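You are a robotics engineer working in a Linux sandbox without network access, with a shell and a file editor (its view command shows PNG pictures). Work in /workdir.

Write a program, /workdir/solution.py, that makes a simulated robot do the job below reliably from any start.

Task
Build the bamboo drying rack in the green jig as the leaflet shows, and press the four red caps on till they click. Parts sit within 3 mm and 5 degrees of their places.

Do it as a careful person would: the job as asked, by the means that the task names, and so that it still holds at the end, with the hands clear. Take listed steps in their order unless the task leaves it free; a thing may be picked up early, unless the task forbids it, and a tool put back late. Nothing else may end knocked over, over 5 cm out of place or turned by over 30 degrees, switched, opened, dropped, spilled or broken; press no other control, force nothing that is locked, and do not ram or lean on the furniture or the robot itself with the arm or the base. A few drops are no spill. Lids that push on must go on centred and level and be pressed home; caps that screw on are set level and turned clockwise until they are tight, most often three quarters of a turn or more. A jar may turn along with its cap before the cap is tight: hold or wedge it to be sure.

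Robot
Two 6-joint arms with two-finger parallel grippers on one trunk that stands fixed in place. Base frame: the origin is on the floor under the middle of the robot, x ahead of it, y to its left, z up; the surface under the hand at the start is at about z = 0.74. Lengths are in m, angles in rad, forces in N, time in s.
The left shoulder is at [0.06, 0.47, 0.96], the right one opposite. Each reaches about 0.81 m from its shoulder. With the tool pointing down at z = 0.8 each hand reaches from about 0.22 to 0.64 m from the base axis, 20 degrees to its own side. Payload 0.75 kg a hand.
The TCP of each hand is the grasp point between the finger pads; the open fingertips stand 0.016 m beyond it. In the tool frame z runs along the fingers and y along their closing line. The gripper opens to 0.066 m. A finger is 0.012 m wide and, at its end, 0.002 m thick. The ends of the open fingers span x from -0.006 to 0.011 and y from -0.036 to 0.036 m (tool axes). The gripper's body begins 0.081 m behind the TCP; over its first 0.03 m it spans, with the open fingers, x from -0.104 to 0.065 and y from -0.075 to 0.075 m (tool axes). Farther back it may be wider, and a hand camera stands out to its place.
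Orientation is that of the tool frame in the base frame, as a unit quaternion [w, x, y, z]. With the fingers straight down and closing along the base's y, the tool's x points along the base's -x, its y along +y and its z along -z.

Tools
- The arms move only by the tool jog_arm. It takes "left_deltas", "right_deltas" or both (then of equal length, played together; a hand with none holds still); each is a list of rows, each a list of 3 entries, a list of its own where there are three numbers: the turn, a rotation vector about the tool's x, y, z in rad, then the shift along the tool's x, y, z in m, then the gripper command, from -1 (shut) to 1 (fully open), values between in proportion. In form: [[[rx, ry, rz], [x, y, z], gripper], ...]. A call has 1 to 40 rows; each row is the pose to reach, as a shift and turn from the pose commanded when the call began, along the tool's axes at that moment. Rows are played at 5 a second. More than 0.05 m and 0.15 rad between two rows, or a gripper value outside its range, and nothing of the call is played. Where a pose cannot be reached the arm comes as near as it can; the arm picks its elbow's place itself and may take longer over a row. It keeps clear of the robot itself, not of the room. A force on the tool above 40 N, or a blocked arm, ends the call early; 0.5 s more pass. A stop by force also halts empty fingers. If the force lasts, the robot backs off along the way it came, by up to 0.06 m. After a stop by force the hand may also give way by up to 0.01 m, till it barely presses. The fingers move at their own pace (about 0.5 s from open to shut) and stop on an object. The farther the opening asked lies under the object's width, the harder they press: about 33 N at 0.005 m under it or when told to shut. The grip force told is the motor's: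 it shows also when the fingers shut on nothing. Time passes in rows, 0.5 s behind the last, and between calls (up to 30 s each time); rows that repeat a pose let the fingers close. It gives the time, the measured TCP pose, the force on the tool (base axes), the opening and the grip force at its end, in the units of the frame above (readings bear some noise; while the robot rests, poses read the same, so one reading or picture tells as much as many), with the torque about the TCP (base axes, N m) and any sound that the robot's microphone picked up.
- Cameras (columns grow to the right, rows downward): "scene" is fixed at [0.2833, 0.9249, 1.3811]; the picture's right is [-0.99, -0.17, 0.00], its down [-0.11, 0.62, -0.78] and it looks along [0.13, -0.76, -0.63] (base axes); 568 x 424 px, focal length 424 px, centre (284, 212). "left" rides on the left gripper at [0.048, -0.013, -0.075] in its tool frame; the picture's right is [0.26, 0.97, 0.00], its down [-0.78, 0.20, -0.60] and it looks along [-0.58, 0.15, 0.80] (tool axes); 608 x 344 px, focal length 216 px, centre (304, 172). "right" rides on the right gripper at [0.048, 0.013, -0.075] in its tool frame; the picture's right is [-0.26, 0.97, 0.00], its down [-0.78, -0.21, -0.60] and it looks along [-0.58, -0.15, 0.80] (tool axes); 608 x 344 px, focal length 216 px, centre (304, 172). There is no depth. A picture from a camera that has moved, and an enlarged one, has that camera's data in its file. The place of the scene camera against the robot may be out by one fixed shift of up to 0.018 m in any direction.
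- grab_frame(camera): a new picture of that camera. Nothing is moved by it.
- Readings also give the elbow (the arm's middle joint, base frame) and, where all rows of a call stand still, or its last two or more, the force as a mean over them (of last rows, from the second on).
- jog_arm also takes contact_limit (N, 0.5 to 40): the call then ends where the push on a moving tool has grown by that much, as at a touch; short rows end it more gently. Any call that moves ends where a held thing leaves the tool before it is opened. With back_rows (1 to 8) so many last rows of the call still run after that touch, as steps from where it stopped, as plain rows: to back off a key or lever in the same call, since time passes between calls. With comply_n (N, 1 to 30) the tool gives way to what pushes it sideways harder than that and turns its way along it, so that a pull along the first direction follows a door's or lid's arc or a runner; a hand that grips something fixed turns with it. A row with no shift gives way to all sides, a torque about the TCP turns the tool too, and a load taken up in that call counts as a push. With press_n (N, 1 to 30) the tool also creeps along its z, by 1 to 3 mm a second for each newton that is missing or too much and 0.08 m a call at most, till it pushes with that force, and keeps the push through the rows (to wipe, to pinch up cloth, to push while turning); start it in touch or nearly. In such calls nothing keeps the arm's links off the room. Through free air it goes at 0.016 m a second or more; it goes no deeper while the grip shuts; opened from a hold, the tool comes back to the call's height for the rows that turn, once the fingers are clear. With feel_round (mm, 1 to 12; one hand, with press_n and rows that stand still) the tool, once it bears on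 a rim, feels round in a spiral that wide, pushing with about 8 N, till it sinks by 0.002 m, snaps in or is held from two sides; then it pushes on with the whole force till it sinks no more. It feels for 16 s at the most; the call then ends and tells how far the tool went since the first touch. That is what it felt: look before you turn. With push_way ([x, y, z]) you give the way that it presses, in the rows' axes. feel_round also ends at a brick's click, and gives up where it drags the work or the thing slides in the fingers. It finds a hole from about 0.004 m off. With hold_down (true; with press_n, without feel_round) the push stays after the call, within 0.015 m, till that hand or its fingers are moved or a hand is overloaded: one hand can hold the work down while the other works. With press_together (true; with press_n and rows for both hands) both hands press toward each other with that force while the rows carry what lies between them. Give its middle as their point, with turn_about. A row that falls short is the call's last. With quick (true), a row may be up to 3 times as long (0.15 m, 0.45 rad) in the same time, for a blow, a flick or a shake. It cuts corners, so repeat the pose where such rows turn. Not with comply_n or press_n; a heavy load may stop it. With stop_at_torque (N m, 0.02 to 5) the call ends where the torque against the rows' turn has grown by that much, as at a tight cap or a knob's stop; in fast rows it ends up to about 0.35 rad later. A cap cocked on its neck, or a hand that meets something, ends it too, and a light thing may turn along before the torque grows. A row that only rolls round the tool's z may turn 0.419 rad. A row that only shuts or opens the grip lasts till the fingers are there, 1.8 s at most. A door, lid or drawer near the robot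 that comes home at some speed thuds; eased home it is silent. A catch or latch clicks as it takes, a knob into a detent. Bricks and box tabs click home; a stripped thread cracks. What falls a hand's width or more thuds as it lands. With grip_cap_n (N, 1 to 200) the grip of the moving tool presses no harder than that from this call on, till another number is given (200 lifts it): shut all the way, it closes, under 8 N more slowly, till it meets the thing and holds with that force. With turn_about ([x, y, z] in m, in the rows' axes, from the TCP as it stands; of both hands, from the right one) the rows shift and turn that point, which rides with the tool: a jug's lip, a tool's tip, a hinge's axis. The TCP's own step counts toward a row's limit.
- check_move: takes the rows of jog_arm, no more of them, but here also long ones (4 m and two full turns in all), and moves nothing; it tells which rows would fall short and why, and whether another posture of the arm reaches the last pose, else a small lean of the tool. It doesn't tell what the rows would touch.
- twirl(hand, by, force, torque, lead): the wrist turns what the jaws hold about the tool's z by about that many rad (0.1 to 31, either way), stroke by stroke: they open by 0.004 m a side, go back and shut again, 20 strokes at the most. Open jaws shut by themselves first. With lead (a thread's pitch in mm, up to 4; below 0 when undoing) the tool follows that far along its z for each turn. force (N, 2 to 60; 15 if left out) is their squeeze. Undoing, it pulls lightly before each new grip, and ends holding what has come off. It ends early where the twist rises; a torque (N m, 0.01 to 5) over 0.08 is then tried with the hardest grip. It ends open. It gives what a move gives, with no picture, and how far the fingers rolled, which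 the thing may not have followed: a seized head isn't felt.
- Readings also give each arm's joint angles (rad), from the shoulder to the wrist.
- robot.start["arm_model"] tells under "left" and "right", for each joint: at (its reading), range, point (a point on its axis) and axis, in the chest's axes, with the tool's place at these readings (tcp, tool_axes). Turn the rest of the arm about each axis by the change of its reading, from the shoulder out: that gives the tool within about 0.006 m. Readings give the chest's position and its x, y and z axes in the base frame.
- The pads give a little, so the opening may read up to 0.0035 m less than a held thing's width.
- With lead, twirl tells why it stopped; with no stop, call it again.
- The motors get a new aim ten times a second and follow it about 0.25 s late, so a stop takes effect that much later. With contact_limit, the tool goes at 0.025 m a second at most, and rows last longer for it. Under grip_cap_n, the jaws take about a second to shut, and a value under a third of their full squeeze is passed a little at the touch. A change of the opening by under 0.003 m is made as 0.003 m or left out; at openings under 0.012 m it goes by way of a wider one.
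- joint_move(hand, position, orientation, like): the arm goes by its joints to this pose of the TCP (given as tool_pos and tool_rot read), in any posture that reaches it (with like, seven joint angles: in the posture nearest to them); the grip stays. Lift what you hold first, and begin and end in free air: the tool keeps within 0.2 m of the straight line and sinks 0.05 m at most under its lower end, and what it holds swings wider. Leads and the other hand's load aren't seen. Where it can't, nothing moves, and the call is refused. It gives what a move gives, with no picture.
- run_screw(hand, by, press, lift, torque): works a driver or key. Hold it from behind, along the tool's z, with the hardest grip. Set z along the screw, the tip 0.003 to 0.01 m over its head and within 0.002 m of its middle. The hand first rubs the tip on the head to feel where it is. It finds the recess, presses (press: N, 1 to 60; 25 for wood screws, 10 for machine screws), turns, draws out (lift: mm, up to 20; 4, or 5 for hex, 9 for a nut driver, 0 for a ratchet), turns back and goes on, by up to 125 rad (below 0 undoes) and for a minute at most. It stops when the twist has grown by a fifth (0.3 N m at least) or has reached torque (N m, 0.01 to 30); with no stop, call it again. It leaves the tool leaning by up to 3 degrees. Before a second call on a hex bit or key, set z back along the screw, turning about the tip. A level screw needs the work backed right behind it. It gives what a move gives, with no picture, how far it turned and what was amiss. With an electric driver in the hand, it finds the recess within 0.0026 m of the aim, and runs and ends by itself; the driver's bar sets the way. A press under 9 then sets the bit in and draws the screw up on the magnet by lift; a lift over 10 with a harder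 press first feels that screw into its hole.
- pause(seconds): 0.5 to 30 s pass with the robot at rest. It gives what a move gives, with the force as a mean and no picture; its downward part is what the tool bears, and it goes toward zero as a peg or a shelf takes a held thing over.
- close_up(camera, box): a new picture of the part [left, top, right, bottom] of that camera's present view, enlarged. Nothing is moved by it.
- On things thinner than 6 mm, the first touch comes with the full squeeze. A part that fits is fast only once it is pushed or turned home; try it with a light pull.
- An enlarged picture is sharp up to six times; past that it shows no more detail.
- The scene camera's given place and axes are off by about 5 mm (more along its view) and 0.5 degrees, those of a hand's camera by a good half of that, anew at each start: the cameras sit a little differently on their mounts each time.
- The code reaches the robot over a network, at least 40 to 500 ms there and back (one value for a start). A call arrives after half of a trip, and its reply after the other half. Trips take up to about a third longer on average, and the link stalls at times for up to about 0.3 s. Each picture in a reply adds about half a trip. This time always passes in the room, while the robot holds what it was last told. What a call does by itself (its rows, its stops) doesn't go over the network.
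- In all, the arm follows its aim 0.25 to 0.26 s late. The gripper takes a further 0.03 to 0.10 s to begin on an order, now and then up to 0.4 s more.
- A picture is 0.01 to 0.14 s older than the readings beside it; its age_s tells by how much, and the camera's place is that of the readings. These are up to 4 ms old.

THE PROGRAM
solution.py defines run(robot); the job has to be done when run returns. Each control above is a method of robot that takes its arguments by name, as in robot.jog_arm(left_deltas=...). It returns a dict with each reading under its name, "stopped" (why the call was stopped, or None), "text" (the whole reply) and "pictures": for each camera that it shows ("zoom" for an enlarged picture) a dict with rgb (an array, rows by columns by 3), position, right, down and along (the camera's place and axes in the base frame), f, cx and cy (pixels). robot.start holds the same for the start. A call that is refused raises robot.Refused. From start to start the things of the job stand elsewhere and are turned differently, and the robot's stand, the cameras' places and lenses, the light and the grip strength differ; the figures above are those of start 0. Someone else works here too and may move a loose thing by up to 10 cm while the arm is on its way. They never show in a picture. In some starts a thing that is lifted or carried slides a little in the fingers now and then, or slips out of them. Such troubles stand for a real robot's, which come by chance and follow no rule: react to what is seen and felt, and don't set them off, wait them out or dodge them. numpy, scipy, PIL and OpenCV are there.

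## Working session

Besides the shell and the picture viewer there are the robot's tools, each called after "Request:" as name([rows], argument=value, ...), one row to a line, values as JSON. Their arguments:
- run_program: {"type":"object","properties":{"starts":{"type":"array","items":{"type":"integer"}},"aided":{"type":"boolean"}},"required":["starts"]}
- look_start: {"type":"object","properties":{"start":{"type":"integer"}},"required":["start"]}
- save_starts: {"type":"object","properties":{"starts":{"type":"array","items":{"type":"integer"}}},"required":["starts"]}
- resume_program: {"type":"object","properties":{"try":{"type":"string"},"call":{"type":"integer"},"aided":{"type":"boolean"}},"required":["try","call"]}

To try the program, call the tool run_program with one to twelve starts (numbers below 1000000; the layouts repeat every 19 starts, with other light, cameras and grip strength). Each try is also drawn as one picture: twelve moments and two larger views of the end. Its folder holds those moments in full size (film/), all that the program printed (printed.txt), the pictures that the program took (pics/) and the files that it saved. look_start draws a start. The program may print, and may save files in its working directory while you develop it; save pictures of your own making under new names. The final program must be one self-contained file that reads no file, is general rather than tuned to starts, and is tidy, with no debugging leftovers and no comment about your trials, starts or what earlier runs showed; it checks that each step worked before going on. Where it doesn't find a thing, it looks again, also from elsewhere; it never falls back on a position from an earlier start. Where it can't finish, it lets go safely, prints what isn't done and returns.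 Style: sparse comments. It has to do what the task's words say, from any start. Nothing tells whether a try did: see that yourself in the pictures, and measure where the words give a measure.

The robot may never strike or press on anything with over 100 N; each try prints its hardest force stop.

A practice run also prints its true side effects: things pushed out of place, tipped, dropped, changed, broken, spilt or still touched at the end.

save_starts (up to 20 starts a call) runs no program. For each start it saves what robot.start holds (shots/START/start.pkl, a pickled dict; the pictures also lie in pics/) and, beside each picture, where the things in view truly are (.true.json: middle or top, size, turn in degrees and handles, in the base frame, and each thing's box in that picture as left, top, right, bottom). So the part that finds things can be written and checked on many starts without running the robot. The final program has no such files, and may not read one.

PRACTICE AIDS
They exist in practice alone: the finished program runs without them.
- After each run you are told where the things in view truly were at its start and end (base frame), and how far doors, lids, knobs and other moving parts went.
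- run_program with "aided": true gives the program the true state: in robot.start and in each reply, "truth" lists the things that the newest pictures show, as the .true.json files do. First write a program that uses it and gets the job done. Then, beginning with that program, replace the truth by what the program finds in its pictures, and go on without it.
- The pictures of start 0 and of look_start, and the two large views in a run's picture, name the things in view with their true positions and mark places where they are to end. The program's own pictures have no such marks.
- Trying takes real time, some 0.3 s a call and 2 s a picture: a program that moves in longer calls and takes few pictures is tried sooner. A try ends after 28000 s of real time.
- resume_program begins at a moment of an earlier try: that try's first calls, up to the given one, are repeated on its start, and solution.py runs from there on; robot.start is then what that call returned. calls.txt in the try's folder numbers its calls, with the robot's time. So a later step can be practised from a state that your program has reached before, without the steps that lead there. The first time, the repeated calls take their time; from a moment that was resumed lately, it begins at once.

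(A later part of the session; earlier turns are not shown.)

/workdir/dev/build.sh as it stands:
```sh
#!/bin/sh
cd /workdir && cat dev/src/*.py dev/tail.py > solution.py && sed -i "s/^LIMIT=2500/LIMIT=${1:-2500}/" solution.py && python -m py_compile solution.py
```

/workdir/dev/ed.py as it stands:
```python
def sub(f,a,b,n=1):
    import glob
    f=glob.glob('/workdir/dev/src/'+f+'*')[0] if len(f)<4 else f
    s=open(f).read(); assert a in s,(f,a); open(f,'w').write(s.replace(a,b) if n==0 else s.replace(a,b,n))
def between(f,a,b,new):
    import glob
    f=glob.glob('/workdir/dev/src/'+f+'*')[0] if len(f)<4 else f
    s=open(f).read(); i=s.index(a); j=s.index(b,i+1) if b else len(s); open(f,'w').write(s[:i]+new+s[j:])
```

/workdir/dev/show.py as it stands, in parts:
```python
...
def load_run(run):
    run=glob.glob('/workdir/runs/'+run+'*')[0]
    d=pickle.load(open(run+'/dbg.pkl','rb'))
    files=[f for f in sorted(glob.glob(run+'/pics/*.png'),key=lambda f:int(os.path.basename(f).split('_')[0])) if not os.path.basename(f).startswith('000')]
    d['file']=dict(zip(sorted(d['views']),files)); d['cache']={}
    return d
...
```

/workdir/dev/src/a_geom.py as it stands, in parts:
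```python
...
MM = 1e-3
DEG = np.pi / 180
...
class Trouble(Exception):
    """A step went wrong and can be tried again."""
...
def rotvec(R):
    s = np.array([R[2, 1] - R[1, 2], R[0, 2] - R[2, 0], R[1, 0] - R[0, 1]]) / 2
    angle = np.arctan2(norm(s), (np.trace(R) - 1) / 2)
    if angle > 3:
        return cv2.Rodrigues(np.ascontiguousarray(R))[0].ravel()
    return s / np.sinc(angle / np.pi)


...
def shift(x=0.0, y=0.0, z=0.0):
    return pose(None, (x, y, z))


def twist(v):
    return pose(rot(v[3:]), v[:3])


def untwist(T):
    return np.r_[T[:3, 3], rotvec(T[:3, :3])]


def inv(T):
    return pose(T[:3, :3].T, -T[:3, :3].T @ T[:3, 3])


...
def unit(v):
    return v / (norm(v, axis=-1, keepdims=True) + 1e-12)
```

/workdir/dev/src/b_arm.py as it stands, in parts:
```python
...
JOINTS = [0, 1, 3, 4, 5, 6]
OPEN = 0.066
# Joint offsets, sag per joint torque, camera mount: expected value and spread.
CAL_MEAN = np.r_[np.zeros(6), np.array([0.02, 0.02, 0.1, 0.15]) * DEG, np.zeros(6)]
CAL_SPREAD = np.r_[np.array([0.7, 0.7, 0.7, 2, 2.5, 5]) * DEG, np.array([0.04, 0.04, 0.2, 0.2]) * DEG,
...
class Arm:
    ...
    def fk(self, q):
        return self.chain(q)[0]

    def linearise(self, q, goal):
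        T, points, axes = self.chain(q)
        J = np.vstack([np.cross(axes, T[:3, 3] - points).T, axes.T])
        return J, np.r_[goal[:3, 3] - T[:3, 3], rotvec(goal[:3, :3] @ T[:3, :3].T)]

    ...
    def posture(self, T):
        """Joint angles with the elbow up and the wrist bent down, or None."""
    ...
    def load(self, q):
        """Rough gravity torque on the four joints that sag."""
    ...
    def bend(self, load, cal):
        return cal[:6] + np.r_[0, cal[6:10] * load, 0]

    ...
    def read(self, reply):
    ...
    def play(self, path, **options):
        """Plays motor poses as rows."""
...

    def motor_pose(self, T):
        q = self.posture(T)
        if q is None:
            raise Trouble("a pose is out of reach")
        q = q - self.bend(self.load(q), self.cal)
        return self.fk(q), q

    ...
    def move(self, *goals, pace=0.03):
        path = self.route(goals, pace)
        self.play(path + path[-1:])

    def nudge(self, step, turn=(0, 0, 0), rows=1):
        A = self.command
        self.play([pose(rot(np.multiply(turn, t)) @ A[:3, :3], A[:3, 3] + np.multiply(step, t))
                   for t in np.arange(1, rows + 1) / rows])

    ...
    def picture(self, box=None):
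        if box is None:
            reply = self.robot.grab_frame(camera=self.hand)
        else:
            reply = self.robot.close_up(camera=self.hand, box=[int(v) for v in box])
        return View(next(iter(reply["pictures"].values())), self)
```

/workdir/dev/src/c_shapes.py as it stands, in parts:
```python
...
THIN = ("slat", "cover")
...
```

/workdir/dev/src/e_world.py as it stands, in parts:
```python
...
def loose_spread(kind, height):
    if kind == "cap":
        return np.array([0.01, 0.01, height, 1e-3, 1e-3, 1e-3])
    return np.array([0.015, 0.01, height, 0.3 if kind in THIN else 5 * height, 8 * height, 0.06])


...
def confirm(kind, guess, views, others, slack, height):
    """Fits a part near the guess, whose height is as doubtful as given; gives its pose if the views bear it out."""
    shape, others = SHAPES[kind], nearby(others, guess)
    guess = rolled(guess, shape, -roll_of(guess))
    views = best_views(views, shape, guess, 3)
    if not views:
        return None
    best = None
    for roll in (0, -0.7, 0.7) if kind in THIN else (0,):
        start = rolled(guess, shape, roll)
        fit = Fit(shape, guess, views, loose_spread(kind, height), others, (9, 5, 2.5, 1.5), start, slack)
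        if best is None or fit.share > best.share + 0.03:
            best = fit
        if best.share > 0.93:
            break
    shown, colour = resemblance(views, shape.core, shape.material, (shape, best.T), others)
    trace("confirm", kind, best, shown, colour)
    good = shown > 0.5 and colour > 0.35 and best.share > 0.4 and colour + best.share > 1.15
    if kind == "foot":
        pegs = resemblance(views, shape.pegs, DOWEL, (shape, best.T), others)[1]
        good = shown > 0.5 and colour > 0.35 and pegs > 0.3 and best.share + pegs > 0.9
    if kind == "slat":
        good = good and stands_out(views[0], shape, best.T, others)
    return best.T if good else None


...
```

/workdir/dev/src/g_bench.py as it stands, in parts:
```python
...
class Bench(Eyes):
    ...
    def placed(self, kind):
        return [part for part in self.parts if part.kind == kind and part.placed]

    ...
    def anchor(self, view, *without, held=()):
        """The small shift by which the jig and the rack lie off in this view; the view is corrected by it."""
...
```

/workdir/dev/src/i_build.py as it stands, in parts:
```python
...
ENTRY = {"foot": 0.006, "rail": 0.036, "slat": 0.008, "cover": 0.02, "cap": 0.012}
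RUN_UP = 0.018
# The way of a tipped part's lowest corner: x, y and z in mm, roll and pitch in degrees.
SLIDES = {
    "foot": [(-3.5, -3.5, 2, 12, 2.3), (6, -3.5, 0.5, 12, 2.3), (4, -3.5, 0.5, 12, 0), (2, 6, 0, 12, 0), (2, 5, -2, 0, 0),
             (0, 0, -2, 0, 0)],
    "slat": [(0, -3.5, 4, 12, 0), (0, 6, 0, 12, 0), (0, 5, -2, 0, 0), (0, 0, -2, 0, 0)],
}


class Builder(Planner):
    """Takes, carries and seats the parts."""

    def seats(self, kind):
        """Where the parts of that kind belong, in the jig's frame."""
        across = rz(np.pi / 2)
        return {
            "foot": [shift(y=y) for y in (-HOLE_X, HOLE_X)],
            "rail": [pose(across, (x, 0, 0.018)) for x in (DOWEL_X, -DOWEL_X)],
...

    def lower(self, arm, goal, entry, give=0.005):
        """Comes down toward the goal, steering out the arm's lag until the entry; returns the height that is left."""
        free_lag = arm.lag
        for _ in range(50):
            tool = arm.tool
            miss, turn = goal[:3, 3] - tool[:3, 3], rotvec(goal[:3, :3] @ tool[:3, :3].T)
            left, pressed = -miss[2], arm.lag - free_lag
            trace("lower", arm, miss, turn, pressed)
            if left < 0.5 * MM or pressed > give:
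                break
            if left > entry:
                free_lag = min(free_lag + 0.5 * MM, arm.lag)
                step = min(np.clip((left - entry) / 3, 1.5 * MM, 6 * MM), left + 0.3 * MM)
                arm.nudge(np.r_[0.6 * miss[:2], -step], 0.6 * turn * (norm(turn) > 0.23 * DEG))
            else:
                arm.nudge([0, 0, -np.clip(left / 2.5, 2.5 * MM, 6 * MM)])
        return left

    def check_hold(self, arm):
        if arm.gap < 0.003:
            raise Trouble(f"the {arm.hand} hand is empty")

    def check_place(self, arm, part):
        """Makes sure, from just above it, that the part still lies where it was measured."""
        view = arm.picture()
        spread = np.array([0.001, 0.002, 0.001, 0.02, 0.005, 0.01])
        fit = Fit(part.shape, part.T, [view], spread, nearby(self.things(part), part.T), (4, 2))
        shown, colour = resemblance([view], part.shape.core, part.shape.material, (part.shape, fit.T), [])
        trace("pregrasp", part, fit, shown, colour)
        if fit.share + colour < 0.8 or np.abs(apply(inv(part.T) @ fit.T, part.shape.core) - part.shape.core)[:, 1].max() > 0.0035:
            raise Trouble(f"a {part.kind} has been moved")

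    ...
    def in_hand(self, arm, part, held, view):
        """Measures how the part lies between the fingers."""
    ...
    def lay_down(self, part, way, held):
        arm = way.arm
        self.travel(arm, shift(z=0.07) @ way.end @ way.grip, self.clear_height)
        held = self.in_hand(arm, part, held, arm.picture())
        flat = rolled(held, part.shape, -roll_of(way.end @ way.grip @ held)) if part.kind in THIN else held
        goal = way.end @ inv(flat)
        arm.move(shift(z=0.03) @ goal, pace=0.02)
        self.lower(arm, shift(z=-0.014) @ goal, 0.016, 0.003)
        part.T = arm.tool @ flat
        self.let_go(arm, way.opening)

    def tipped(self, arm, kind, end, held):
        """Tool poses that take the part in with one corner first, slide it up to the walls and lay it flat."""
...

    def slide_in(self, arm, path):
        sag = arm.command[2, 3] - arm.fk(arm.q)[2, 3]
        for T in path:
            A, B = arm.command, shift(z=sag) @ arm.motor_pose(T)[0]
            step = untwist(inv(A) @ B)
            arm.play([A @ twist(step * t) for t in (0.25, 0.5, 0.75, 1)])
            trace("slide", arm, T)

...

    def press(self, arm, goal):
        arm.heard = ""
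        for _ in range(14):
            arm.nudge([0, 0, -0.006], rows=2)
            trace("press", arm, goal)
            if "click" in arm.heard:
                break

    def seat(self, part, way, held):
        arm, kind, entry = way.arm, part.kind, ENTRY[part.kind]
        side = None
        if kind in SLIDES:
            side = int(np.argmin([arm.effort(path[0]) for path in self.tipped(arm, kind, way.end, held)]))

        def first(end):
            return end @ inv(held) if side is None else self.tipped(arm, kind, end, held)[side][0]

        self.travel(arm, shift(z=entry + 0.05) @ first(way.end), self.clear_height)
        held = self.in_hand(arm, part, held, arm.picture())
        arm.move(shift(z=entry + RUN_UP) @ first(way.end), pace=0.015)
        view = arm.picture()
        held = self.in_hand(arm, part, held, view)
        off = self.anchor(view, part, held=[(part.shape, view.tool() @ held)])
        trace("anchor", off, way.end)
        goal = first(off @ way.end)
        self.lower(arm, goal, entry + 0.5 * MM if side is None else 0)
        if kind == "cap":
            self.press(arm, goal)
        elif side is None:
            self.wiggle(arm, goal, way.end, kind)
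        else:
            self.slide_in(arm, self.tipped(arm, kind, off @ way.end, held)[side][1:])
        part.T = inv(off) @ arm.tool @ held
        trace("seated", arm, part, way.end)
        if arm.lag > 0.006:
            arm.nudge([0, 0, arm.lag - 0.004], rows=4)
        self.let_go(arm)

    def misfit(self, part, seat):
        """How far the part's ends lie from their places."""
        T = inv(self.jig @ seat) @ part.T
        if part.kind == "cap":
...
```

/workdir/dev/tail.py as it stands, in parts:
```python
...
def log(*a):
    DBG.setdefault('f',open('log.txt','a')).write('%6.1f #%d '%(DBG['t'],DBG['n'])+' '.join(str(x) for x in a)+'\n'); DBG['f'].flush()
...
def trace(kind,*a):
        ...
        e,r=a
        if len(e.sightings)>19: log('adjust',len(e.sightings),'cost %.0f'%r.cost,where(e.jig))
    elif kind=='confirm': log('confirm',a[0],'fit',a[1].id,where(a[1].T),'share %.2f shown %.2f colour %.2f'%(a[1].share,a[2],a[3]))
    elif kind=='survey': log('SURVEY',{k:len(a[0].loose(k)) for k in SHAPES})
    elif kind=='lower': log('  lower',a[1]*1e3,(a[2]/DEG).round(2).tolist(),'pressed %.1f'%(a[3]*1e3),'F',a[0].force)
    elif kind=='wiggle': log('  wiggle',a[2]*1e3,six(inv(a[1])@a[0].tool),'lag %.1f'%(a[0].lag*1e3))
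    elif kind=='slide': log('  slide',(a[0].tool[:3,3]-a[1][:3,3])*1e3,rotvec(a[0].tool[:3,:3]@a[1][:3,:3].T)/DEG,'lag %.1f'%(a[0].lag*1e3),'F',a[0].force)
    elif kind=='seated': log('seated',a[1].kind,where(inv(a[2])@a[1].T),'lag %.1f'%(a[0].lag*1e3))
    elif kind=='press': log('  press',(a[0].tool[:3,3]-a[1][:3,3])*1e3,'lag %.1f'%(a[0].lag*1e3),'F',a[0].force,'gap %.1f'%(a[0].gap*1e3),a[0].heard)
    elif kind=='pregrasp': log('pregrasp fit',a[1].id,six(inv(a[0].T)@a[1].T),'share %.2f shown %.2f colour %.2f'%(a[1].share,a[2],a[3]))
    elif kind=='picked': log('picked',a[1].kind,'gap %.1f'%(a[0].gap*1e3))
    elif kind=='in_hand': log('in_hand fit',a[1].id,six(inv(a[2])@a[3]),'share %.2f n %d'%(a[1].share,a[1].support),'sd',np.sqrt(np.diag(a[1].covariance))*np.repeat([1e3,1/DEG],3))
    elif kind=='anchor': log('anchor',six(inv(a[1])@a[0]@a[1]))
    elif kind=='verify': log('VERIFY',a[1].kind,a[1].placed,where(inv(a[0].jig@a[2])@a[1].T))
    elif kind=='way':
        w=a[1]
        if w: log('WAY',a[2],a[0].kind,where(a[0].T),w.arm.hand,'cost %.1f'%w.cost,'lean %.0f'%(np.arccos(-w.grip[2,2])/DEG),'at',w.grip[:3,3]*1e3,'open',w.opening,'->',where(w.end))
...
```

View /workdir/pics/a.png

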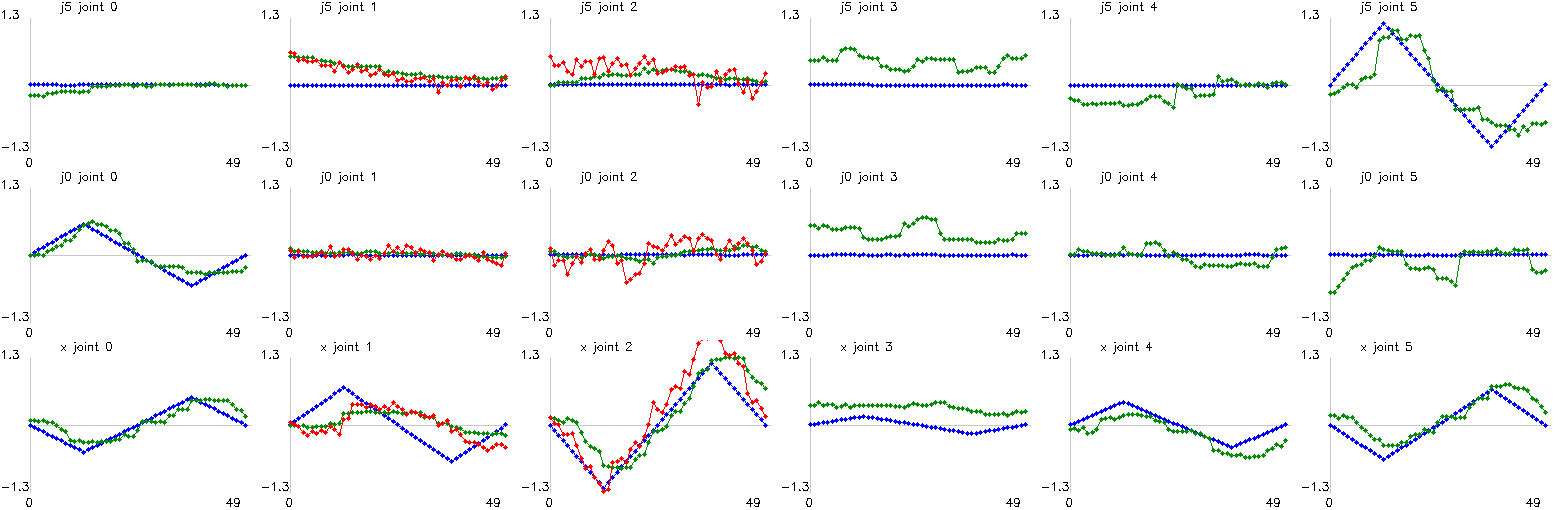

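```bash
cd /workdir
python - <<'E'
exec(open('dev/ed.py').read())
sub('b_',"OPEN = 0.066\n","OPEN = 0.066\nSTIFFNESS = np.array([43, 265, 227, 10, 37, 10])\n")
between('b_',"    def motor_pose(self","    def between",'''    def motor_pose(self, T, force=(0, 0, 0)):
        """The pose to command so that the tool stands at T and pushes with that force."""
        q = self.posture(T)
        if q is None:
            raise Trouble("a pose is out of reach")
        q = q - self.bend(self.load(q), self.cal) + force @ self.linearise(q, T)[0][:3] / STIFFNESS
        return self.fk(q), q

''')
between('i_',"    def lower(self","    def check_hold",'''    def lower(self, arm, goal, entry, within=(1, 1), give=0.004):
        """Comes down toward the goal and steers as far as the entry, where it lingers until it is within so much in x
        and y; returns the height that is left."""
        free_lag, lingered = arm.lag, 0
        for _ in range(60):
            tool = arm.tool
            miss, turn = goal[:3, 3] - tool[:3, 3], rotvec(goal[:3, :3] @ tool[:3, :3].T)
            left, pressed = -miss[2], arm.lag - free_lag
            trace("lower", arm, miss, turn, pressed)
            if left < 0.5 * MM or pressed > give:
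                break
            aligned = (np.abs(miss[:2]) + [0, 0.07 * abs(turn[2])] < within).all() or lingered > 10
            if left < entry or entry and aligned and left < entry + 2.5 * MM:
                arm.nudge([0, 0, -np.clip(left / 2.5, 3.5 * MM, 6 * MM)])
                continue
            free_lag = min(free_lag + 0.5 * MM, arm.lag)
            step = min(np.clip((left - entry) / 3, 1.5 * MM, 6 * MM), left + 0.3 * MM)
            if entry and not aligned and left < entry + 3.5 * MM:
                step, lingered = 0, lingered + 1
            arm.nudge(np.r_[0.6 * miss[:2], -step], 0.6 * turn * (norm(turn) > 0.23 * DEG))
        return left

''')
between('i_',"    def slide_in(self","    def press(self",'''    def slide_in(self, arm, path, toward):
        for T, (push, down) in zip(path, [(0, 1.5), (3.5, 2.5), (2.5, 5), (0, 4)]):
            A, B = arm.command, arm.motor_pose(T, push * toward - [0, 0, down])[0]
            step = untwist(inv(A) @ B)
            arm.play([A @ twist(step * t) for t in (0.25, 0.5, 0.75, 1, 1)])
            trace("slide", arm, T)

    def insert(self, arm, part, end, held):
        """Lowers the part into its seat; where it lands on the rim, lifts it and tries a little aside."""
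        kind, entry = part.kind, ENTRY[part.kind]
        for aside in TRIES[kind]:
            view = arm.picture()
            held = self.in_hand(arm, part, held, view)
            off = self.anchor(view, part, held=[(part.shape, view.tool() @ held)])
            trace("anchor", off, end)
            goal = shift(*np.multiply(aside, MM)) @ off @ end @ inv(held)
            left = self.lower(arm, shift(z=-2 * MM) @ goal, entry + 2.5 * MM, np.multiply(WITHIN[kind], MM)) - 2 * MM
            trace("peck", kind, aside, left)
            if left < (2.2 * MM if kind != "cap" else entry - 3 * MM):
                break
            if aside is not TRIES[kind][-1]:
                arm.move(shift(z=entry + RUN_UP) @ goal, pace=0.008)
        return off, held

''')
between('i_',"        view = arm.picture()\n        held = self.in_hand(arm, part, held, view)\n        off = self.anchor(view, part, held=[(part.shape, view.tool() @ held)])\n        trace(\"anchor\", off, way.end)","        part.T = inv(off) @ arm.tool @ held",'''        if side is None:
            off, held = self.insert(arm, part, way.end, held)
        else:
            view = arm.picture()
            held = self.in_hand(arm, part, held, view)
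            off = self.anchor(view, part, held=[(part.shape, view.tool() @ held)])
            trace("anchor", off, way.end)
            path = self.tipped(arm, kind, off @ way.end, held)[side]
            self.lower(arm, path[0], 0, give=0.002)
            self.slide_in(arm, path[1:], unit((path[1] - path[0])[:3, 3] * [1, 1, 0]))
        if kind == "cap":
            self.press(arm, off @ way.end @ inv(held))
''')
sub('i_',"        if kind in SLIDES:","        if kind in SLIDES and self.placed('foot'):")
between('i_',"SLIDES = {","class Builder",'''SLIDES = {
    "foot": [(-2.5, -2.5, 1.5, 12, 2.3), (1.5, 1.5, 0, 12, 2.3), (1.5, 1.5, 0, 12, 1), (1, 1.5, 0, 0, 0), (0, 0, 0, 0, 0)],
}
WITHIN = {"foot": (0.5, 0.55), "rail": (1, 1), "slat": (1, 0.55), "cover": (1, 1), "cap": (0.7, 0.7)}
AROUND = [(0, 0), (0, 0), (1.5, 0), (-1.5, 0), (0, 1.5), (0, -1.5)]
TRIES = {"foot": [(0, 0), (1.2, 0), (-1.2, 0), (0, 0), (2.2, 0), (-2.2, 0)], "slat": [(0, 0), (0, 0), (0, 0.8), (0, -0.8), (0, 1.5), (0, -1.5)],
         "rail": AROUND, "cover": AROUND, "cap": AROUND}


''')
sub('i_',"0.016, 0.003)","0.016, give=0.003)")
sub('dev/tail.py',"    elif kind=='press':","""    elif kind=='peck': log('PECK',a[0],a[1],'left %.1f'%(a[2]*1e3))
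    elif kind=='press':""")
# a foot may lean on a wall or show much sheen
sub('e_w',"good = shown > 0.5 and colour > 0.35 and pegs > 0.3 and best.share + pegs > 0.9","good = shown > 0.5 and colour > 0.15 and pegs > 0.3 and best.share + pegs + min(colour, 0.4) > 1.4")
sub('e_w',"for roll in (0, -0.7, 0.7) if kind in THIN else (0,):","for roll in (0, -0.7, 0.7) if kind in THIN else (0, -0.3, 0.3) if kind == \"foot\" else (0,):")
sub('e_w',"0.3 if kind in THIN else 5 * height","0.3 if kind in THIN else 0.1 if kind == \"foot\" else 5 * height")
E
dev/build.sh 1500
```

```text
(no output)
```

Request:
run_program(starts=[11,1])

```text
start 11: the program ran to its end; ended at 975 s after 516 calls; force stops 0; side effects: none; picture: runs/016_start11/film.png
truly, at the start (base frame, m): dowelled foot middle [0.633, 0.24, 0.767], turned -175.0 degrees; notched rail middle [0.41, 0.32, 0.748], turned -3.0 degrees; green cover strip middle [0.435, 0.437, 0.756], turned 0.0 degrees; dowelled foot middle [0.563, 0.126, 0.767], turned 180.0 degrees; notched rail middle [0.41, 0.38, 0.748], turned -5.0 degrees; green cover strip middle [0.436, 0.491, 0.756], turned 4.0 degrees; bamboo slat middle [0.405, -0.092, 0.756], turned 0.0 degrees; bamboo slat middle [0.386, -0.149, 0.756], turned 5.0 degrees; bamboo slat middle [0.405, -0.2, 0.756], turned 0.0 degrees; bamboo slat middle [0.402, -0.266, 0.756], turned 0.0 degrees; bamboo slat middle [0.38, -0.312, 0.756], turned 2.0 degrees; dowel cap middle [0.628, -0.124, 0.749], turned -136.0 degrees; dowel cap middle [0.47, -0.05, 0.749], turned -128.0 degrees; dowel cap middle [0.583, -0.199, 0.749], turned -103.0 degrees; dowel cap middle [0.597, -0.263, 0.749], turned 68.0 degrees; red cracker pack middle [0.36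, -0.425, 0.75], turned -2.0 degrees
truly, at the end (base frame, m): dowelled foot middle [0.404, 0.055, 0.764], turned 98.0 degrees; notched rail middle [0.41, 0.32, 0.748], turned -3.0 degrees; green cover strip middle [0.435, 0.437, 0.756], turned 0.0 degrees; dowelled foot middle [0.415, -0.003, 0.784], turned -90.0 degrees; notched rail middle [0.41, 0.38, 0.748], turned -5.0 degrees; green cover strip middle [0.436, 0.491, 0.756], turned 4.0 degrees; bamboo slat middle [0.405, -0.092, 0.756], turned 0.0 degrees; bamboo slat middle [0.386, -0.149, 0.756], turned 5.0 degrees; bamboo slat middle [0.405, -0.2, 0.756], turned 0.0 degrees; bamboo slat middle [0.402, -0.266, 0.756], turned 0.0 degrees; bamboo slat middle [0.38, -0.312, 0.756], turned 2.0 degrees; dowel cap middle [0.628, -0.124, 0.749], turned -136.0 degrees; dowel cap middle [0.47, -0.05, 0.749], turned -128.0 degrees; dowel cap middle [0.583, -0.199, 0.749], turned -103.0 degrees; dowel cap middle [0.597, -0.263, 0.749], turned 68.0 degrees; yellow cracker pack middle [0.36, -0.515, 0.75], turned 2.0 degrees
210 a foot is not where it was expected
320 a foot is not where it was expected
394 the fingers did not get round a foot
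470 the fingers did not get round a foot
547 the fingers did not get round a foot
622 the fingers did not get round a foot
700 the fingers did not get round a foot
776 the fingers did not get round a foot
853 the fingers did not get round a foot
928 the fingers did not get round a foot
969 Stopped: a foot could not be seated. Not done: foot, foot, rail, rail, slat, slat, slat, slat, slat, cover, cover, cap, cap, cap, cap.
cpu 62

start 1: the program ran to its end; ended at 714 s after 501 calls; force stops 0; side effects: none; picture: runs/016_start1/film.png
truly, at the start (base frame, m): dowelled foot middle [0.644, 0.194, 0.767], turned -27.0 degrees; notched rail middle [0.428, 0.322, 0.748], turned -1.0 degrees; green cover strip middle [0.435, 0.437, 0.756], turned 0.0 degrees; dowelled foot middle [0.591, -0.06, 0.767], turned -33.0 degrees; notched rail middle [0.498, 0.378, 0.748], turned 3.0 degrees; green cover strip middle [0.537, 0.509, 0.755], turned -8.0 degrees; bamboo slat middle [0.392, -0.093, 0.756], turned 4.0 degrees; bamboo slat middle [0.405, -0.143, 0.756], turned 1.0 degrees; bamboo slat middle [0.366, -0.195, 0.756], turned -2.0 degrees; bamboo slat middle [0.401, -0.249, 0.756], turned 7.0 degrees; bamboo slat middle [0.405, -0.308, 0.756], turned -1.0 degrees; dowel cap middle [0.527, -0.181, 0.749], turned 7.0 degrees; dowel cap middle [0.583, -0.253, 0.749], turned -42.0 degrees; dowel cap middle [0.55, -0.296, 0.749], turned -140.0 degrees; dowel cap middle [0.643, -0.18, 0.749], turned -42.0 degrees; red cracker pack middle [0.36, -0.425, 0.75], turned -2.0 degrees
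truly, at the end (base frame, m): dowelled foot middle [0.41, 0.237, 0.779], turned -90.0 degrees; notched rail middle [0.334, 0.115, 0.781], turned -91.0 degrees; green cover strip middle [0.435, 0.437, 0.756], turned 0.0 degrees; dowelled foot middle [0.407, -0.007, 0.782], turned -90.0 degrees; notched rail middle [0.484, 0.116, 0.779], turned -91.0 degrees; green cover strip middle [0.537, 0.509, 0.755], turned -8.0 degrees; bamboo slat middle [0.392, -0.093, 0.756], turned 4.0 degrees; bamboo slat middle [0.405, -0.143, 0.756], turned 1.0 degrees; bamboo slat middle [0.366, -0.195, 0.756], turned -2.0 degrees; bamboo slat middle [0.401, -0.249, 0.756], turned 7.0 degrees; bamboo slat middle [0.405, -0.308, 0.756], turned -1.0 degrees; dowel cap middle [0.527, -0.181, 0.749], turned 7.0 degrees; dowel cap middle [0.583, -0.253, 0.749], turned -42.0 degrees; dowel cap middle [0.55, -0.296, 0.749], turned -140.0 degrees; dowel cap middle [0.643, -0.18, 0.749], turned -42.0 degrees; yellow cracker pack middle [0.36, -0.515, 0.75], turned 2.0 degrees
578 a rail is not where it was expected
709 Stopped: no rail was found. Not done: rail, slat, slat, slat, slat, slat, cover, cover, cap, cap, cap, cap.
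cpu 29
```

```bash
cd /workdir && cat > dev/lg.sh <<'E'
#!/bin/sh
# usage: lg.sh RUN [from call] [to call] [extra grep -v pattern]
f=$(ls -d /workdir/runs/$1*)/log.txt
awk -v a=${2:-0} -v b=${3:-99999} '{n=substr($2,2)+0; if(n>=a&&n<=b) print}' $f | grep -v "${4:-  lower}" | awk '{ if($3=="confirm"){buf[n++]=$0} else { if($3!="SURVEY") for(i=0;i<n;i++) print buf[i]; n=0; print } }' | sed 's/^ *[0-9.]* //; s/  */ /g; s/\[ /[/g; s/\["\(left\|right\) joints allow.*//' | cut -c1-170
E
chmod +x dev/lg.sh; dev/lg.sh 016_start11 75 200; echo; dev/lg.sh 016_start11 97 120 xxx | grep "lower\|PECK"; echo; dev/lg.sh '016_start1/' 2>/dev/null; dev/lg.sh '016_start1/.' 75 440 2>/dev/null
```

```text
#79 confirm foot fit 69 [561.2 130.8 737.5] yaw -90.5 roll 1.3 pitch 0.3 share 0.67 shown 1.00 colour 0.64
#79 WAY direct foot [561.2 130.8 737.5] yaw -90.5 roll 1.3 pitch 0.3 left cost 1.7 lean 25 at [-5.1 0. 20. ] open 0.044 -> [407.4 -4. 751.3] yaw 0.1 roll 0.0 pitch 0.0
#81 pregrasp fit 72 [0.8 -1.4 0.5] mm [-1. -0.2 0.3] deg share 0.53 shown 0.65 colour 0.47
#93 picked foot gap 23.0
#94 OFF left [11.6 -3.3 16.1] mm [1.5 0.9 -0.8] deg q [0.45, 0.89, 0.92, 0.48, 1.18, -1.27] rows 7 
#96 in_hand fit 73 [-1. -0.5 -6.1] mm [-2.6 1.2 0.4] deg share 0.84 n 57 sd [0.5 0.7 0.7 2.1 0.2 0.2]
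#98 in_hand fit 74 [0.9 0.3 -0.5] mm [0.7 -0.2 -0.1] deg share 0.91 n 59 sd [2.8 0.5 0.7 1.3 0.4 0.2]
#98 anchor [0.7 0.1 1.4] mm [0. -0. 0.] deg
#109 PECK foot (0, 0) left 2.6
#111 in_hand fit 76 [3.6 0.1 0.2] mm [0.1 -3.5 0.2] deg share 0.95 n 59 sd [0.6 0.8 0.8 2.4 0.3 0.2]
#111 anchor [0.8 -0.1 1.1] mm [0.1 0. -0. ] deg
#114 PECK foot (1.2, 0) left 15.8
#116 in_hand fit 78 [-0.3 0. -0.2] mm [-0.4 0.4 0.2] deg share 0.96 n 66 sd [0.4 0.5 0.7 1.3 0.2 0.2]
#116 anchor [0.1 -0.4 0.7] mm [0.1 0. -0. ] deg
#117 PECK foot (-1.2, 0) left 17.5
#119 in_hand fit 80 [0.4 -0.3 0.3] mm [-0.5 -0.3 -0.1] deg share 0.94 n 64 sd [0.3 0.3 0.6 0.7 0.2 0.2]
#119 anchor [0.8 -0.4 0.5] mm [0.2 0.1 -0. ] deg
#121 PECK foot (0, 0) left 16.8
#123 in_hand fit 82 [0. -0.1 0.1] mm [-0.4 0.1 0. ] deg share 0.95 n 62 sd [0.4 0.6 0.7 1.6 0.2 0.2]
#123 anchor [1.3 -0. 1.4] mm [0.1 0. 0. ] deg
#124 PECK foot (2.2, 0) left 20.6
#126 in_hand fit 84 [-0.1 -0.2 0. ] mm [-0.6 0.2 0.1] deg share 0.88 n 67 sd [0.3 0.3 0.5 0.9 0.2 0.2]
#126 anchor [1. -0.1 1.5] mm [0.1 0. 0. ] deg
#127 PECK foot (-2.2, 0) left 22.2
#127 seated foot [2.7 1.4 22.2] yaw 0.3 roll -0.3 pitch 0.2 lag 2.8
#133 confirm foot fit 88 [409.8 -3.2 756.4] yaw 0.7 roll 3.8 pitch 0.8 share 0.68 shown 1.00 colour 0.12
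#133 PRINT a foot is not where it was expected
#154 SURVEY {'foot': 2, 'rail': 2, 'slat': 5, 'cover': 2, 'cap': 4}
#159 confirm foot fit 113 [629.9 244.4 738.5] yaw -84.7 roll -0.2 pitch 1.0 share 0.66 shown 1.00 colour 0.76
#159 WAY direct foot [629.9 244.4 738.5] yaw -84.7 roll -0.2 pitch 1.0 left cost 2.5 lean 30 at [-6. 0. 19.9] open 0.044 -> [407.4 -4. 751.3] yaw 0.1 roll 0.0 pitch 0.0
#161 pregrasp fit 116 [-0.4 -0.6 -1.6] mm [-0. 0.1 0.7] deg share 0.69 shown 0.65 colour 0.82
#173 picked foot gap 23.0
#174 OFF left [12.3 -4.4 16.8] mm [1.5 0.3 -1.1] deg q [0.19, 0.96, 0.83, 0.6, 1.24, -1.43] rows 7 
#176 in_hand fit 117 [1.1 0.3 -1.6] mm [-0. 0.3 -0.1] deg share 0.98 n 60 sd [0.4 0.5 0.5 1.3 0.2 0.2]
#177 OFF left [-18.4 -15.9 -28.8] mm [3.1 -2.6 -0.6] deg q [1.1, 0.82, 1.17, -0.57, 0.91, 1.42] rows 4 
#178 in_hand fit 118 [-0.2 0.2 0.2] mm [0.9 1. 0.1] deg share 1.00 n 62 sd [0.4 0.4 0.5 1.3 0.2 0.2]
#178 anchor [0.7 0.3 0.9] mm [0. -0. -0.1] deg
#179 OFF left [-21.3 -22. -32.5] mm [4. -3.5 -0.4] deg q [1.1, 0.82, 1.17, -0.57, 0.91, 1.41] rows 1 
#179 PECK foot (0, 0) left 56.3
#181 in_hand fit 120 [-0.5 0.2 4.3] mm [0.9 0.6 -0.3] deg share 0.97 n 56 sd [0.3 0.3 0.4 0.8 0.2 0.2]
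#181 anchor [-0.2 0.2 -0. ] mm [0. -0. -0.1] deg
#182 OFF left [-20.8 -19.2 -28.3] mm [3.4 -3.1 -0.1] deg q [1.1, 0.81, 1.2, -0.59, 0.89, 1.44] rows 1 
#182 PECK foot (1.2, 0) left 58.6
#184 in_hand fit 122 [-0.4 0.1 0.4] mm [0.2 1.1 -0.1] deg share 0.95 n 60 sd [0.3 0.2 0.4 0.5 0.2 0.2]
#184 anchor [-0.1 0.3 1.4] mm [0. -0. -0.1] deg
#185 OFF left [-24.2 -20.6 -29.9] mm [4. -3.4 -0.2] deg q [1.1, 0.8, 1.23, -0.62, 0.86, 1.48] rows 1 
#185 PECK foot (-1.2, 0) left 55.6
#187 in_hand fit 124 [-2.1 -0.7 3.8] mm [1.6 1. -0.2] deg share 0.96 n 51 sd [0.4 0.6 0.5 2. 0.2 0.2]
#187 anchor [-0. -0.3 0. ] mm [-0. -0. -0.] deg
#188 PECK foot (0, 0) left 59.5
#190 in_hand fit 126 [0. -0.4 1. ] mm [-0.5 1. -0.2] deg share 0.98 n 52 sd [0.3 0.6 0.5 2. 0.2 0.2]
#190 anchor [0.4 0.5 1.3] mm [0. -0. -0.] deg
#191 OFF left [-23.8 -23.8 -31.3] mm [4.1 -3.3 -0. ] deg q [1.11, 0.8, 1.25, -0.69, 0.83, 1.55] rows 1 
#191 PECK foot (2.2, 0) left 58.2
#193 in_hand fit 128 [-0.4 0.2 1.5] mm [0.4 1.1 0.1] deg share 0.92 n 48 sd [0.3 0.7 0.6 2.2 0.2 0.2]
#193 anchor [0.3 0.1 1.3] mm [0. -0. 0.] deg
#195 OFF left [-27.2 -18.3 -23.7] mm [3.3 -3.2 -0.3] deg q [1.1, 0.81, 1.28, -0.72, 0.82, 1.59] rows 1 
#196 OFF left [-33.6 -19.9 -26.8] mm [3.8 -3.7 -0.5] deg q [1.1, 0.81, 1.29, -0.72, 0.81, 1.6] rows 1 
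#196 PECK foot (-2.2, 0) left 48.8
#196 seated foot [5.2 -2.4 48.9] yaw -0.1 roll -0.7 pitch 0.9 lag 41.0

#98 lower [-1.9 -3.4 -25.7] [-0.83, 0.11, -0.22] pressed 0.0 F [-3.5 8.7 1.8]
#99 lower [-2.3 0.8 -21.8] [-0.06, 0.29, 0.08] pressed 1.9 F [0.2 0.3 1.7]
#100 lower [-2. 1.6 -19.2] [0.25, 0.32, 0.1] pressed 3.3 F [0.6 0.3 1.7]
#101 lower [-0.4 1.4 -15.4] [0.03, 0.17, 0.0] pressed 2.5 F [-0.6 1.7 2.2]
#102 lower [-0.1 0.4 -13.9] [-0.06, 0.21, -0.1] pressed 2.8 F [1.3 -1.2 2.5]
#103 lower [0.5 0. -12.1] [-0.07, 0.15, -0.09] pressed 2.3 F [1.2 -0.5 2.1]
#104 lower [0.6 -0.5 -10.3] [-0.09, 0.14, -0.1] pressed 1.5 F [1. -0.6 1.6]
#105 lower [0.9 -0.8 -9.8] [-0.22, 0.09, -0.06] pressed 0.6 F [-0.9 1.9 1.2]
#106 lower [0.9 -1. -8.2] [-0.3, 0.09, -0.03] pressed -1.6 F [-4.5 7.7 3.7]
#107 lower [0.7 -0.1 -7.7] [-0.27, 0.14, 0.1] pressed 1.4 F [-5.5 9.3 7.5]
#108 lower [0.6 0.5 -5.2] [-0.22, 0.29, 0.11] pressed 2.4 F [-3.2 5.8 7.2]
#109 lower [0.1 1.3 -4.6] [-0.1, 0.36, 0.23] pressed 5.3 F [-4.6 8.6 10. ]
#109 PECK foot (0, 0) left 2.6
#111 lower [0.3 -2.3 -11.6] [-0.92, 3.0, -0.38] pressed 0.0 F [5.7 -10.3 -5.4]
#112 lower [1.5 -3.9 -11.8] [-1.25, 1.41, 0.07] pressed 0.4 F [1. -0.2 -4.7]
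#113 lower [0.7 -3. -12.7] [-0.55, 0.43, -0.1] pressed 1.1 F [-0.7 0.4 -3.3]
#114 lower [-0.4 2.3 -17.8] [0.42, 0.45, -0.02] pressed 7.3 F [-1.7 4.6 -1.6]
#114 PECK foot (1.2, 0) left 15.8
#116 lower [-1.8 -3.2 -18.3] [-0.64, -0.67, -0.26] pressed 0.0 F [-0.9 2.7 -2.2]
#117 lower [-3.8 -1.1 -19.5] [-0.01, -0.04, -0.38] pressed 4.5 F [0.7 -3.1 -1. ]
#117 PECK foot (-1.2, 0) left 17.5
#119 lower [-0.5 -2. -18.5] [0.16, 0.11, -0.1] pressed 0.0 F [3.1 -4.9 -2.4]
#120 lower [0.1 -1.5 -18.7] [0.13, 0.15, -0.0] pressed 3.5 F [1.3 -0.9 -1.2]
```

```bash
cd /workdir && sed -i 's|^f=.*|f=/workdir/runs/$1/log.txt|' dev/lg.sh && sed -i "s|run=glob.glob('/workdir/runs/'+run+'\*')\[0\]|run='/workdir/runs/'+run|" dev/show.py && dev/lg.sh 016_start1 75 440 "  lower\|OFF\|pregrasp\|anchor" | cut -c1-150
```

```text
#78 confirm foot fit 67 [591. -55.2 741.3] yaw 57.5 roll 0.4 pitch -0.6 share 0.77 shown 0.95 colour 0.82
#78 WAY direct foot [591. -55.2 741.3] yaw 57.5 roll 0.4 pitch -0.6 right cost 2.4 lean 30 at [-27. 0. 19.9] open 0.044 -> [411. -3.7 752.5] yaw 0.7 r
#91 picked foot gap 23.0
#94 in_hand fit 71 [0.3 0.1 -1.6] mm [-0.7 -1.4 -0.5] deg share 0.63 n 73 sd [0.6 0.2 0.3 0.4 0.1 0.1]
#96 in_hand fit 72 [0.7 -0.2 -0.7] mm [0.4 0.4 -0.2] deg share 0.70 n 81 sd [0.6 0.2 0.4 0.4 0.2 0.1]
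#105 PECK foot (0, 0) left 4.5
#107 in_hand fit 74 [-0.2 -0.1 0.4] mm [0. -0.1 0.1] deg share 0.66 n 76 sd [0.6 0.2 0.4 0.4 0.2 0.1]
#109 PECK foot (1.2, 0) left 14.0
#111 in_hand fit 76 [0.3 0.3 0.5] mm [-0.1 -0.6 0.2] deg share 0.60 n 67 sd [0.6 0.2 0.4 0.4 0.2 0.1]
#114 PECK foot (-1.2, 0) left 13.1
#116 in_hand fit 78 [-0.3 -0.3 -0.6] mm [-0.1 0.2 -0.2] deg share 0.70 n 72 sd [0.6 0.2 0.9 0.4 0.5 0.1]
#118 PECK foot (0, 0) left 13.2
#120 in_hand fit 80 [0.1 -0. -0.1] mm [0.1 -0. 0. ] deg share 0.67 n 78 sd [0.5 0.2 0.4 0.4 0.2 0.1]
#123 PECK foot (2.2, 0) left 12.8
#125 in_hand fit 82 [-0.1 -0.1 -0.2] mm [-0.2 -0.3 -0.1] deg share 0.70 n 74 sd [0.5 0.2 0.7 0.4 0.5 0.1]
#128 PECK foot (-2.2, 0) left 12.8
#128 seated foot [-0.6 2.2 12.9] yaw -0.1 roll 0.5 pitch 0.3 lag -4.9
#134 confirm foot fit 86 [408.1 -3.5 755.5] yaw 0.9 roll 0.2 pitch -1.9 share 0.73 shown 1.00 colour 0.77
#134 VERIFY foot False [-2.9 0.3 3. ] yaw 0.1 roll 0.2 pitch -1.9
#138 confirm foot fit 89 [407.7 -3. 755.4] yaw 0.8 roll 0.1 pitch -1.7 share 0.76 shown 1.00 colour 0.77
#138 WAY direct foot [407.7 -3. 755.4] yaw 0.8 roll 0.1 pitch -1.7 right cost 1.1 lean 20 at [-4.1 0. 20.1] open 0.044 -> [411. -3.7 752.5] yaw 0.7 ro
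#152 picked foot gap 23.0
#155 in_hand fit 93 [0.2 0.4 -1. ] mm [0.5 -0.7 0.1] deg share 0.75 n 73 sd [2.5 0.3 0.5 0.7 0.3 0.1]
#157 in_hand fit 94 [0.7 -0.6 0.3] mm [-2.2 -0.7 0.1] deg share 0.76 n 66 sd [2.4 0.2 0.6 0.6 0.4 0.1]
#176 PECK foot (0, 0) left 5.4
#178 in_hand fit 96 [0.6 0.6 -0.4] mm [2.9 -0.7 -0.3] deg share 0.74 n 72 sd [2.3 0.2 0.5 0.6 0.3 0.1]
#179 PECK foot (1.2, 0) left 16.5
#181 in_hand fit 98 [-0.3 0.7 0.7] mm [1.8 0. 0. ] deg share 0.74 n 74 sd [2.3 0.3 0.5 0.7 0.3 0.1]
#192 PECK foot (-1.2, 0) left 5.9
#194 in_hand fit 100 [-0.1 -0.1 0.4] mm [-1.1 -0.1 -0.2] deg share 0.80 n 78 sd [2.4 0.3 0.5 0.6 0.3 0.1]
#195 PECK foot (0, 0) left 6.9
#197 in_hand fit 102 [0.5 0. -0.3] mm [1. -0.5 0.2] deg share 0.79 n 77 sd [2.7 0.3 0.5 0.6 0.4 0.2]
#199 PECK foot (2.2, 0) left 17.4
#201 in_hand fit 104 [-0.3 -0. -0. ] mm [-0.1 0.1 -0. ] deg share 0.79 n 65 sd [2.7 0.3 0.5 0.6 0.4 0.2]
#202 PECK foot (-2.2, 0) left 19.2
#202 seated foot [1.4 0.1 19.2] yaw -0.2 roll -0.0 pitch -0.0 lag -1.2
#208 confirm foot fit 108 [410.7 -4.6 753.1] yaw 0.9 roll -0.2 pitch 0.3 share 0.72 shown 1.00 colour 0.64
#208 VERIFY foot True [-0.3 -0.8 0.6] yaw 0.1 roll -0.2 pitch 0.3
#213 confirm foot fit 112 [640.4 200.8 741.2] yaw 63.8 roll 1.6 pitch 0.7 share 0.65 shown 0.88 colour 0.59
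#213 WAY relay foot [640.4 200.8 741.2] yaw 63.8 roll 1.6 pitch 0.7 left cost 1.3 lean 30 at [-75. 3. 40.9] open 0.044 -> [409.8 93.3 752.5] yaw 0.7 r
#227 picked foot gap 6.7
#230 in_hand fit 115 [1.1 -4. -2.2] mm [-6.7 -0.4 0.5] deg share 0.69 n 162 sd [0.2 0.4 0.4 0.4 0.4 0.3]
#241 confirm foot fit 116 [412.3 94.1 751.6] yaw -1.0 roll 0.1 pitch 0.2 share 0.63 shown 1.00 colour 0.57
#241 WAY direct foot [412.3 94.1 751.6] yaw -1.0 roll 0.1 pitch 0.2 left cost 0.0 lean 0 at [0. 0. 19.] open 0.044 -> [407.9 240.2 752.5] yaw 0.7 roll
#254 picked foot gap 23.0
#257 in_hand fit 120 [-0.2 0.1 -0.8] mm [-0.6 -1.1 -0.2] deg share 0.88 n 85 sd [2.4 0.2 0.8 0.5 0.7 0.2]
#259 in_hand fit 121 [-0.8 0.1 -0.1] mm [0.1 -0.4 -0. ] deg share 0.82 n 80 sd [2.4 0.2 0.8 0.4 0.6 0.2]
#268 slide [-3.8 -2.5 1. ] [-0.2 0.4 -0.3] lag 2.3 F [-4.3 1.5 2.1]
#269 slide [-1. -0.4 0.4] [0.4 0.2 -0.9] lag 2.5 F [-4.3 -3. 7.8]
#270 slide [-0.4 -0.2 2. ] [-0. -0.3 -0.7] lag 5.9 F [-9.2 0.6 9.2]
#271 slide [0.6 0.6 2.1] [-0.3 0.1 -0.5] lag 5.5 F [-1.5 3. 6.8]
#271 seated foot [0.6 0.5 2.1] yaw -0.5 roll -0.3 pitch -0.1 lag 5.5
#277 confirm foot fit 127 [408. 240.4 754.4] yaw 0.8 roll 0.0 pitch -0.4 share 0.72 shown 1.00 colour 0.62
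#277 VERIFY foot False [0.1 0.1 1.9] yaw 0.1 roll 0.0 pitch -0.4
#281 confirm foot fit 128 [407.9 240.3 754.4] yaw 1.0 roll -0.1 pitch -0.1 share 0.68 shown 1.00 colour 0.62
#281 WAY direct foot [407.9 240.3 754.4] yaw 1.0 roll -0.1 pitch -0.1 left cost 0.0 lean 0 at [0. 0. 19.] open 0.044 -> [407.9 240.2 752.5] yaw 0.7 ro
#294 picked foot gap 23.0
#297 in_hand fit 132 [-0.9 -0.2 -2.1] mm [-1.1 -6.1 -0.2] deg share 0.77 n 72 sd [2.3 0.2 0.9 0.4 0.7 0.2]
#299 in_hand fit 133 [-0.6 0.2 0.1] mm [0.7 -0.2 0. ] deg share 0.88 n 84 sd [2.3 0.2 0.9 0.4 0.7 0.2]
#301 slide [-3.3 -3.7 1.8] [-0.4 0.6 -0.3] lag 3.1 F [-4.6 1.7 4.1]
#302 slide [-3.1 -2.9 -1.3] [0.5 0.2 -1.2] lag 1.3 F [-6.6 -6.2 5. ]
#303 slide [-2.9 -1.1 -1. ] [0.2 -0.1 -0.5] lag 3.0 F [-7.8 -1.6 5. ]
#304 slide [-1.7 -0.2 -1.4] [0.1 0.2 -0.1] lag 2.1 F [-4.6 3.1 2.5]
#304 seated foot [-1.8 -0.1 -1.3] yaw -0.1 roll 0.1 pitch -0.2 lag 2.1
#310 confirm foot fit 137 [408.6 240.3 752.6] yaw 1.2 roll -0.4 pitch 0.2 share 0.61 shown 1.00 colour 0.62
#310 VERIFY foot True [0.8 0.1 0.1] yaw 0.5 roll -0.4 pitch 0.2
#314 confirm rail fit 140 [493.4 382.9 742.3] yaw 3.8 roll 0.0 pitch 0.2 share 0.92 shown 1.00 colour 0.81
#314 WAY direct rail [493.4 382.9 742.3] yaw 3.8 roll 0.0 pitch 0.2 left cost 0.1 lean 5 at [-22. 0. 19.5] open 0.044 -> [484.4 119.5 770.5] yaw -89.5
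#327 picked rail gap 23.2
#330 in_hand fit 142 [-1. 0.2 -0.2] mm [-0.3 -1.2 -0.3] deg share 0.97 n 144 sd [0.1 0.2 0.3 0.9 0.2 0.1]
#332 in_hand fit 143 [-0.1 0. 0.3] mm [-0.3 0.2 0. ] deg share 0.93 n 125 sd [0.1 0.3 0.3 1. 0.1 0.1]
#348 PECK rail (0, 0) left -0.2
#348 seated rail [-0.4 1.3 -0.3] yaw 0.3 roll 0.2 pitch -0.2 lag 11.5
#355 confirm rail fit 147 [485.8 118. 770.6] yaw -89.1 roll 0.1 pitch -0.2 share 0.81 shown 0.97 colour 0.75
#355 VERIFY rail True [-1.2 -1.4 0.1] yaw -179.8 roll 0.1 pitch -0.2
#359 confirm rail fit 151 [423.9 325.2 742.1] yaw -0.0 roll 0.1 pitch 0.3 share 0.90 shown 1.00 colour 0.85
#359 WAY direct rail [423.9 325.2 742.1] yaw -0.0 roll 0.1 pitch 0.3 left cost 0.0 lean 0 at [21. 0. 19.] open 0.044 -> [334.5 116.9 770.5] yaw -89.6 
#371 picked rail gap 23.2
#374 in_hand fit 153 [-0.8 0.1 -0.9] mm [-0.8 -1. -0.2] deg share 0.87 n 118 sd [0.2 0.3 0.5 1. 0.2 0.1]
#376 in_hand fit 154 [0.1 0.1 -0.3] mm [0.4 -0.2 0. ] deg share 0.89 n 121 sd [0.3 0.3 0.5 0.9 0.2 0.1]
#387 PECK rail (0, 0) left 15.9
#389 in_hand fit 156 [-2.3 -0.3 4.4] mm [0.3 8.6 0.7] deg share 0.86 n 119 sd [0.2 0.3 0.5 1. 0.2 0.1]
#390 PECK rail (0, 0) left 43.5
#392 in_hand fit 158 [1.6 0.3 -1.7] mm [-0.2 -0.5 -0.2] deg share 0.82 n 111 sd [0.2 0.3 0.4 0.9 0.2 0.1]
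#397 PECK rail (1.5, 0) left 41.8
#399 in_hand fit 160 [0.1 0. -0.3] mm [0.2 -0.1 -0.1] deg share 0.80 n 107 sd [0.2 0.2 0.4 0.9 0.2 0.1]
#401 PECK rail (-1.5, 0) left 42.2
#403 in_hand fit 162 [-0. 0.1 0.1] mm [0.4 0.1 0. ] deg share 0.83 n 113 sd [0.2 0.3 0.4 0.9 0.2 0.1]
#410 PECK rail (0, 1.5) left 39.4
#412 in_hand fit 164 [0. -0. -0.1] mm [0.2 0. 0. ] deg share 0.84 n 112 sd [0.2 0.2 0.4 0.9 0.2 0.1]
#413 PECK rail (0, -1.5) left 45.4
#413 seated rail [-0.8 -1. 45.5] yaw 0.0 roll -0.3 pitch -0.6 lag -7.5
#419 confirm rail fit 168 [332.9 116.6 817.1] yaw -88.8 roll -1.7 pitch 1.5 share 0.11 shown 1.00 colour 0.22
#419 PRINT a rail is not where it was expected
#440 SURVEY {'foot': 0, 'rail': 0, 'slat': 5, 'cover': 2, 'cap': 4}
```

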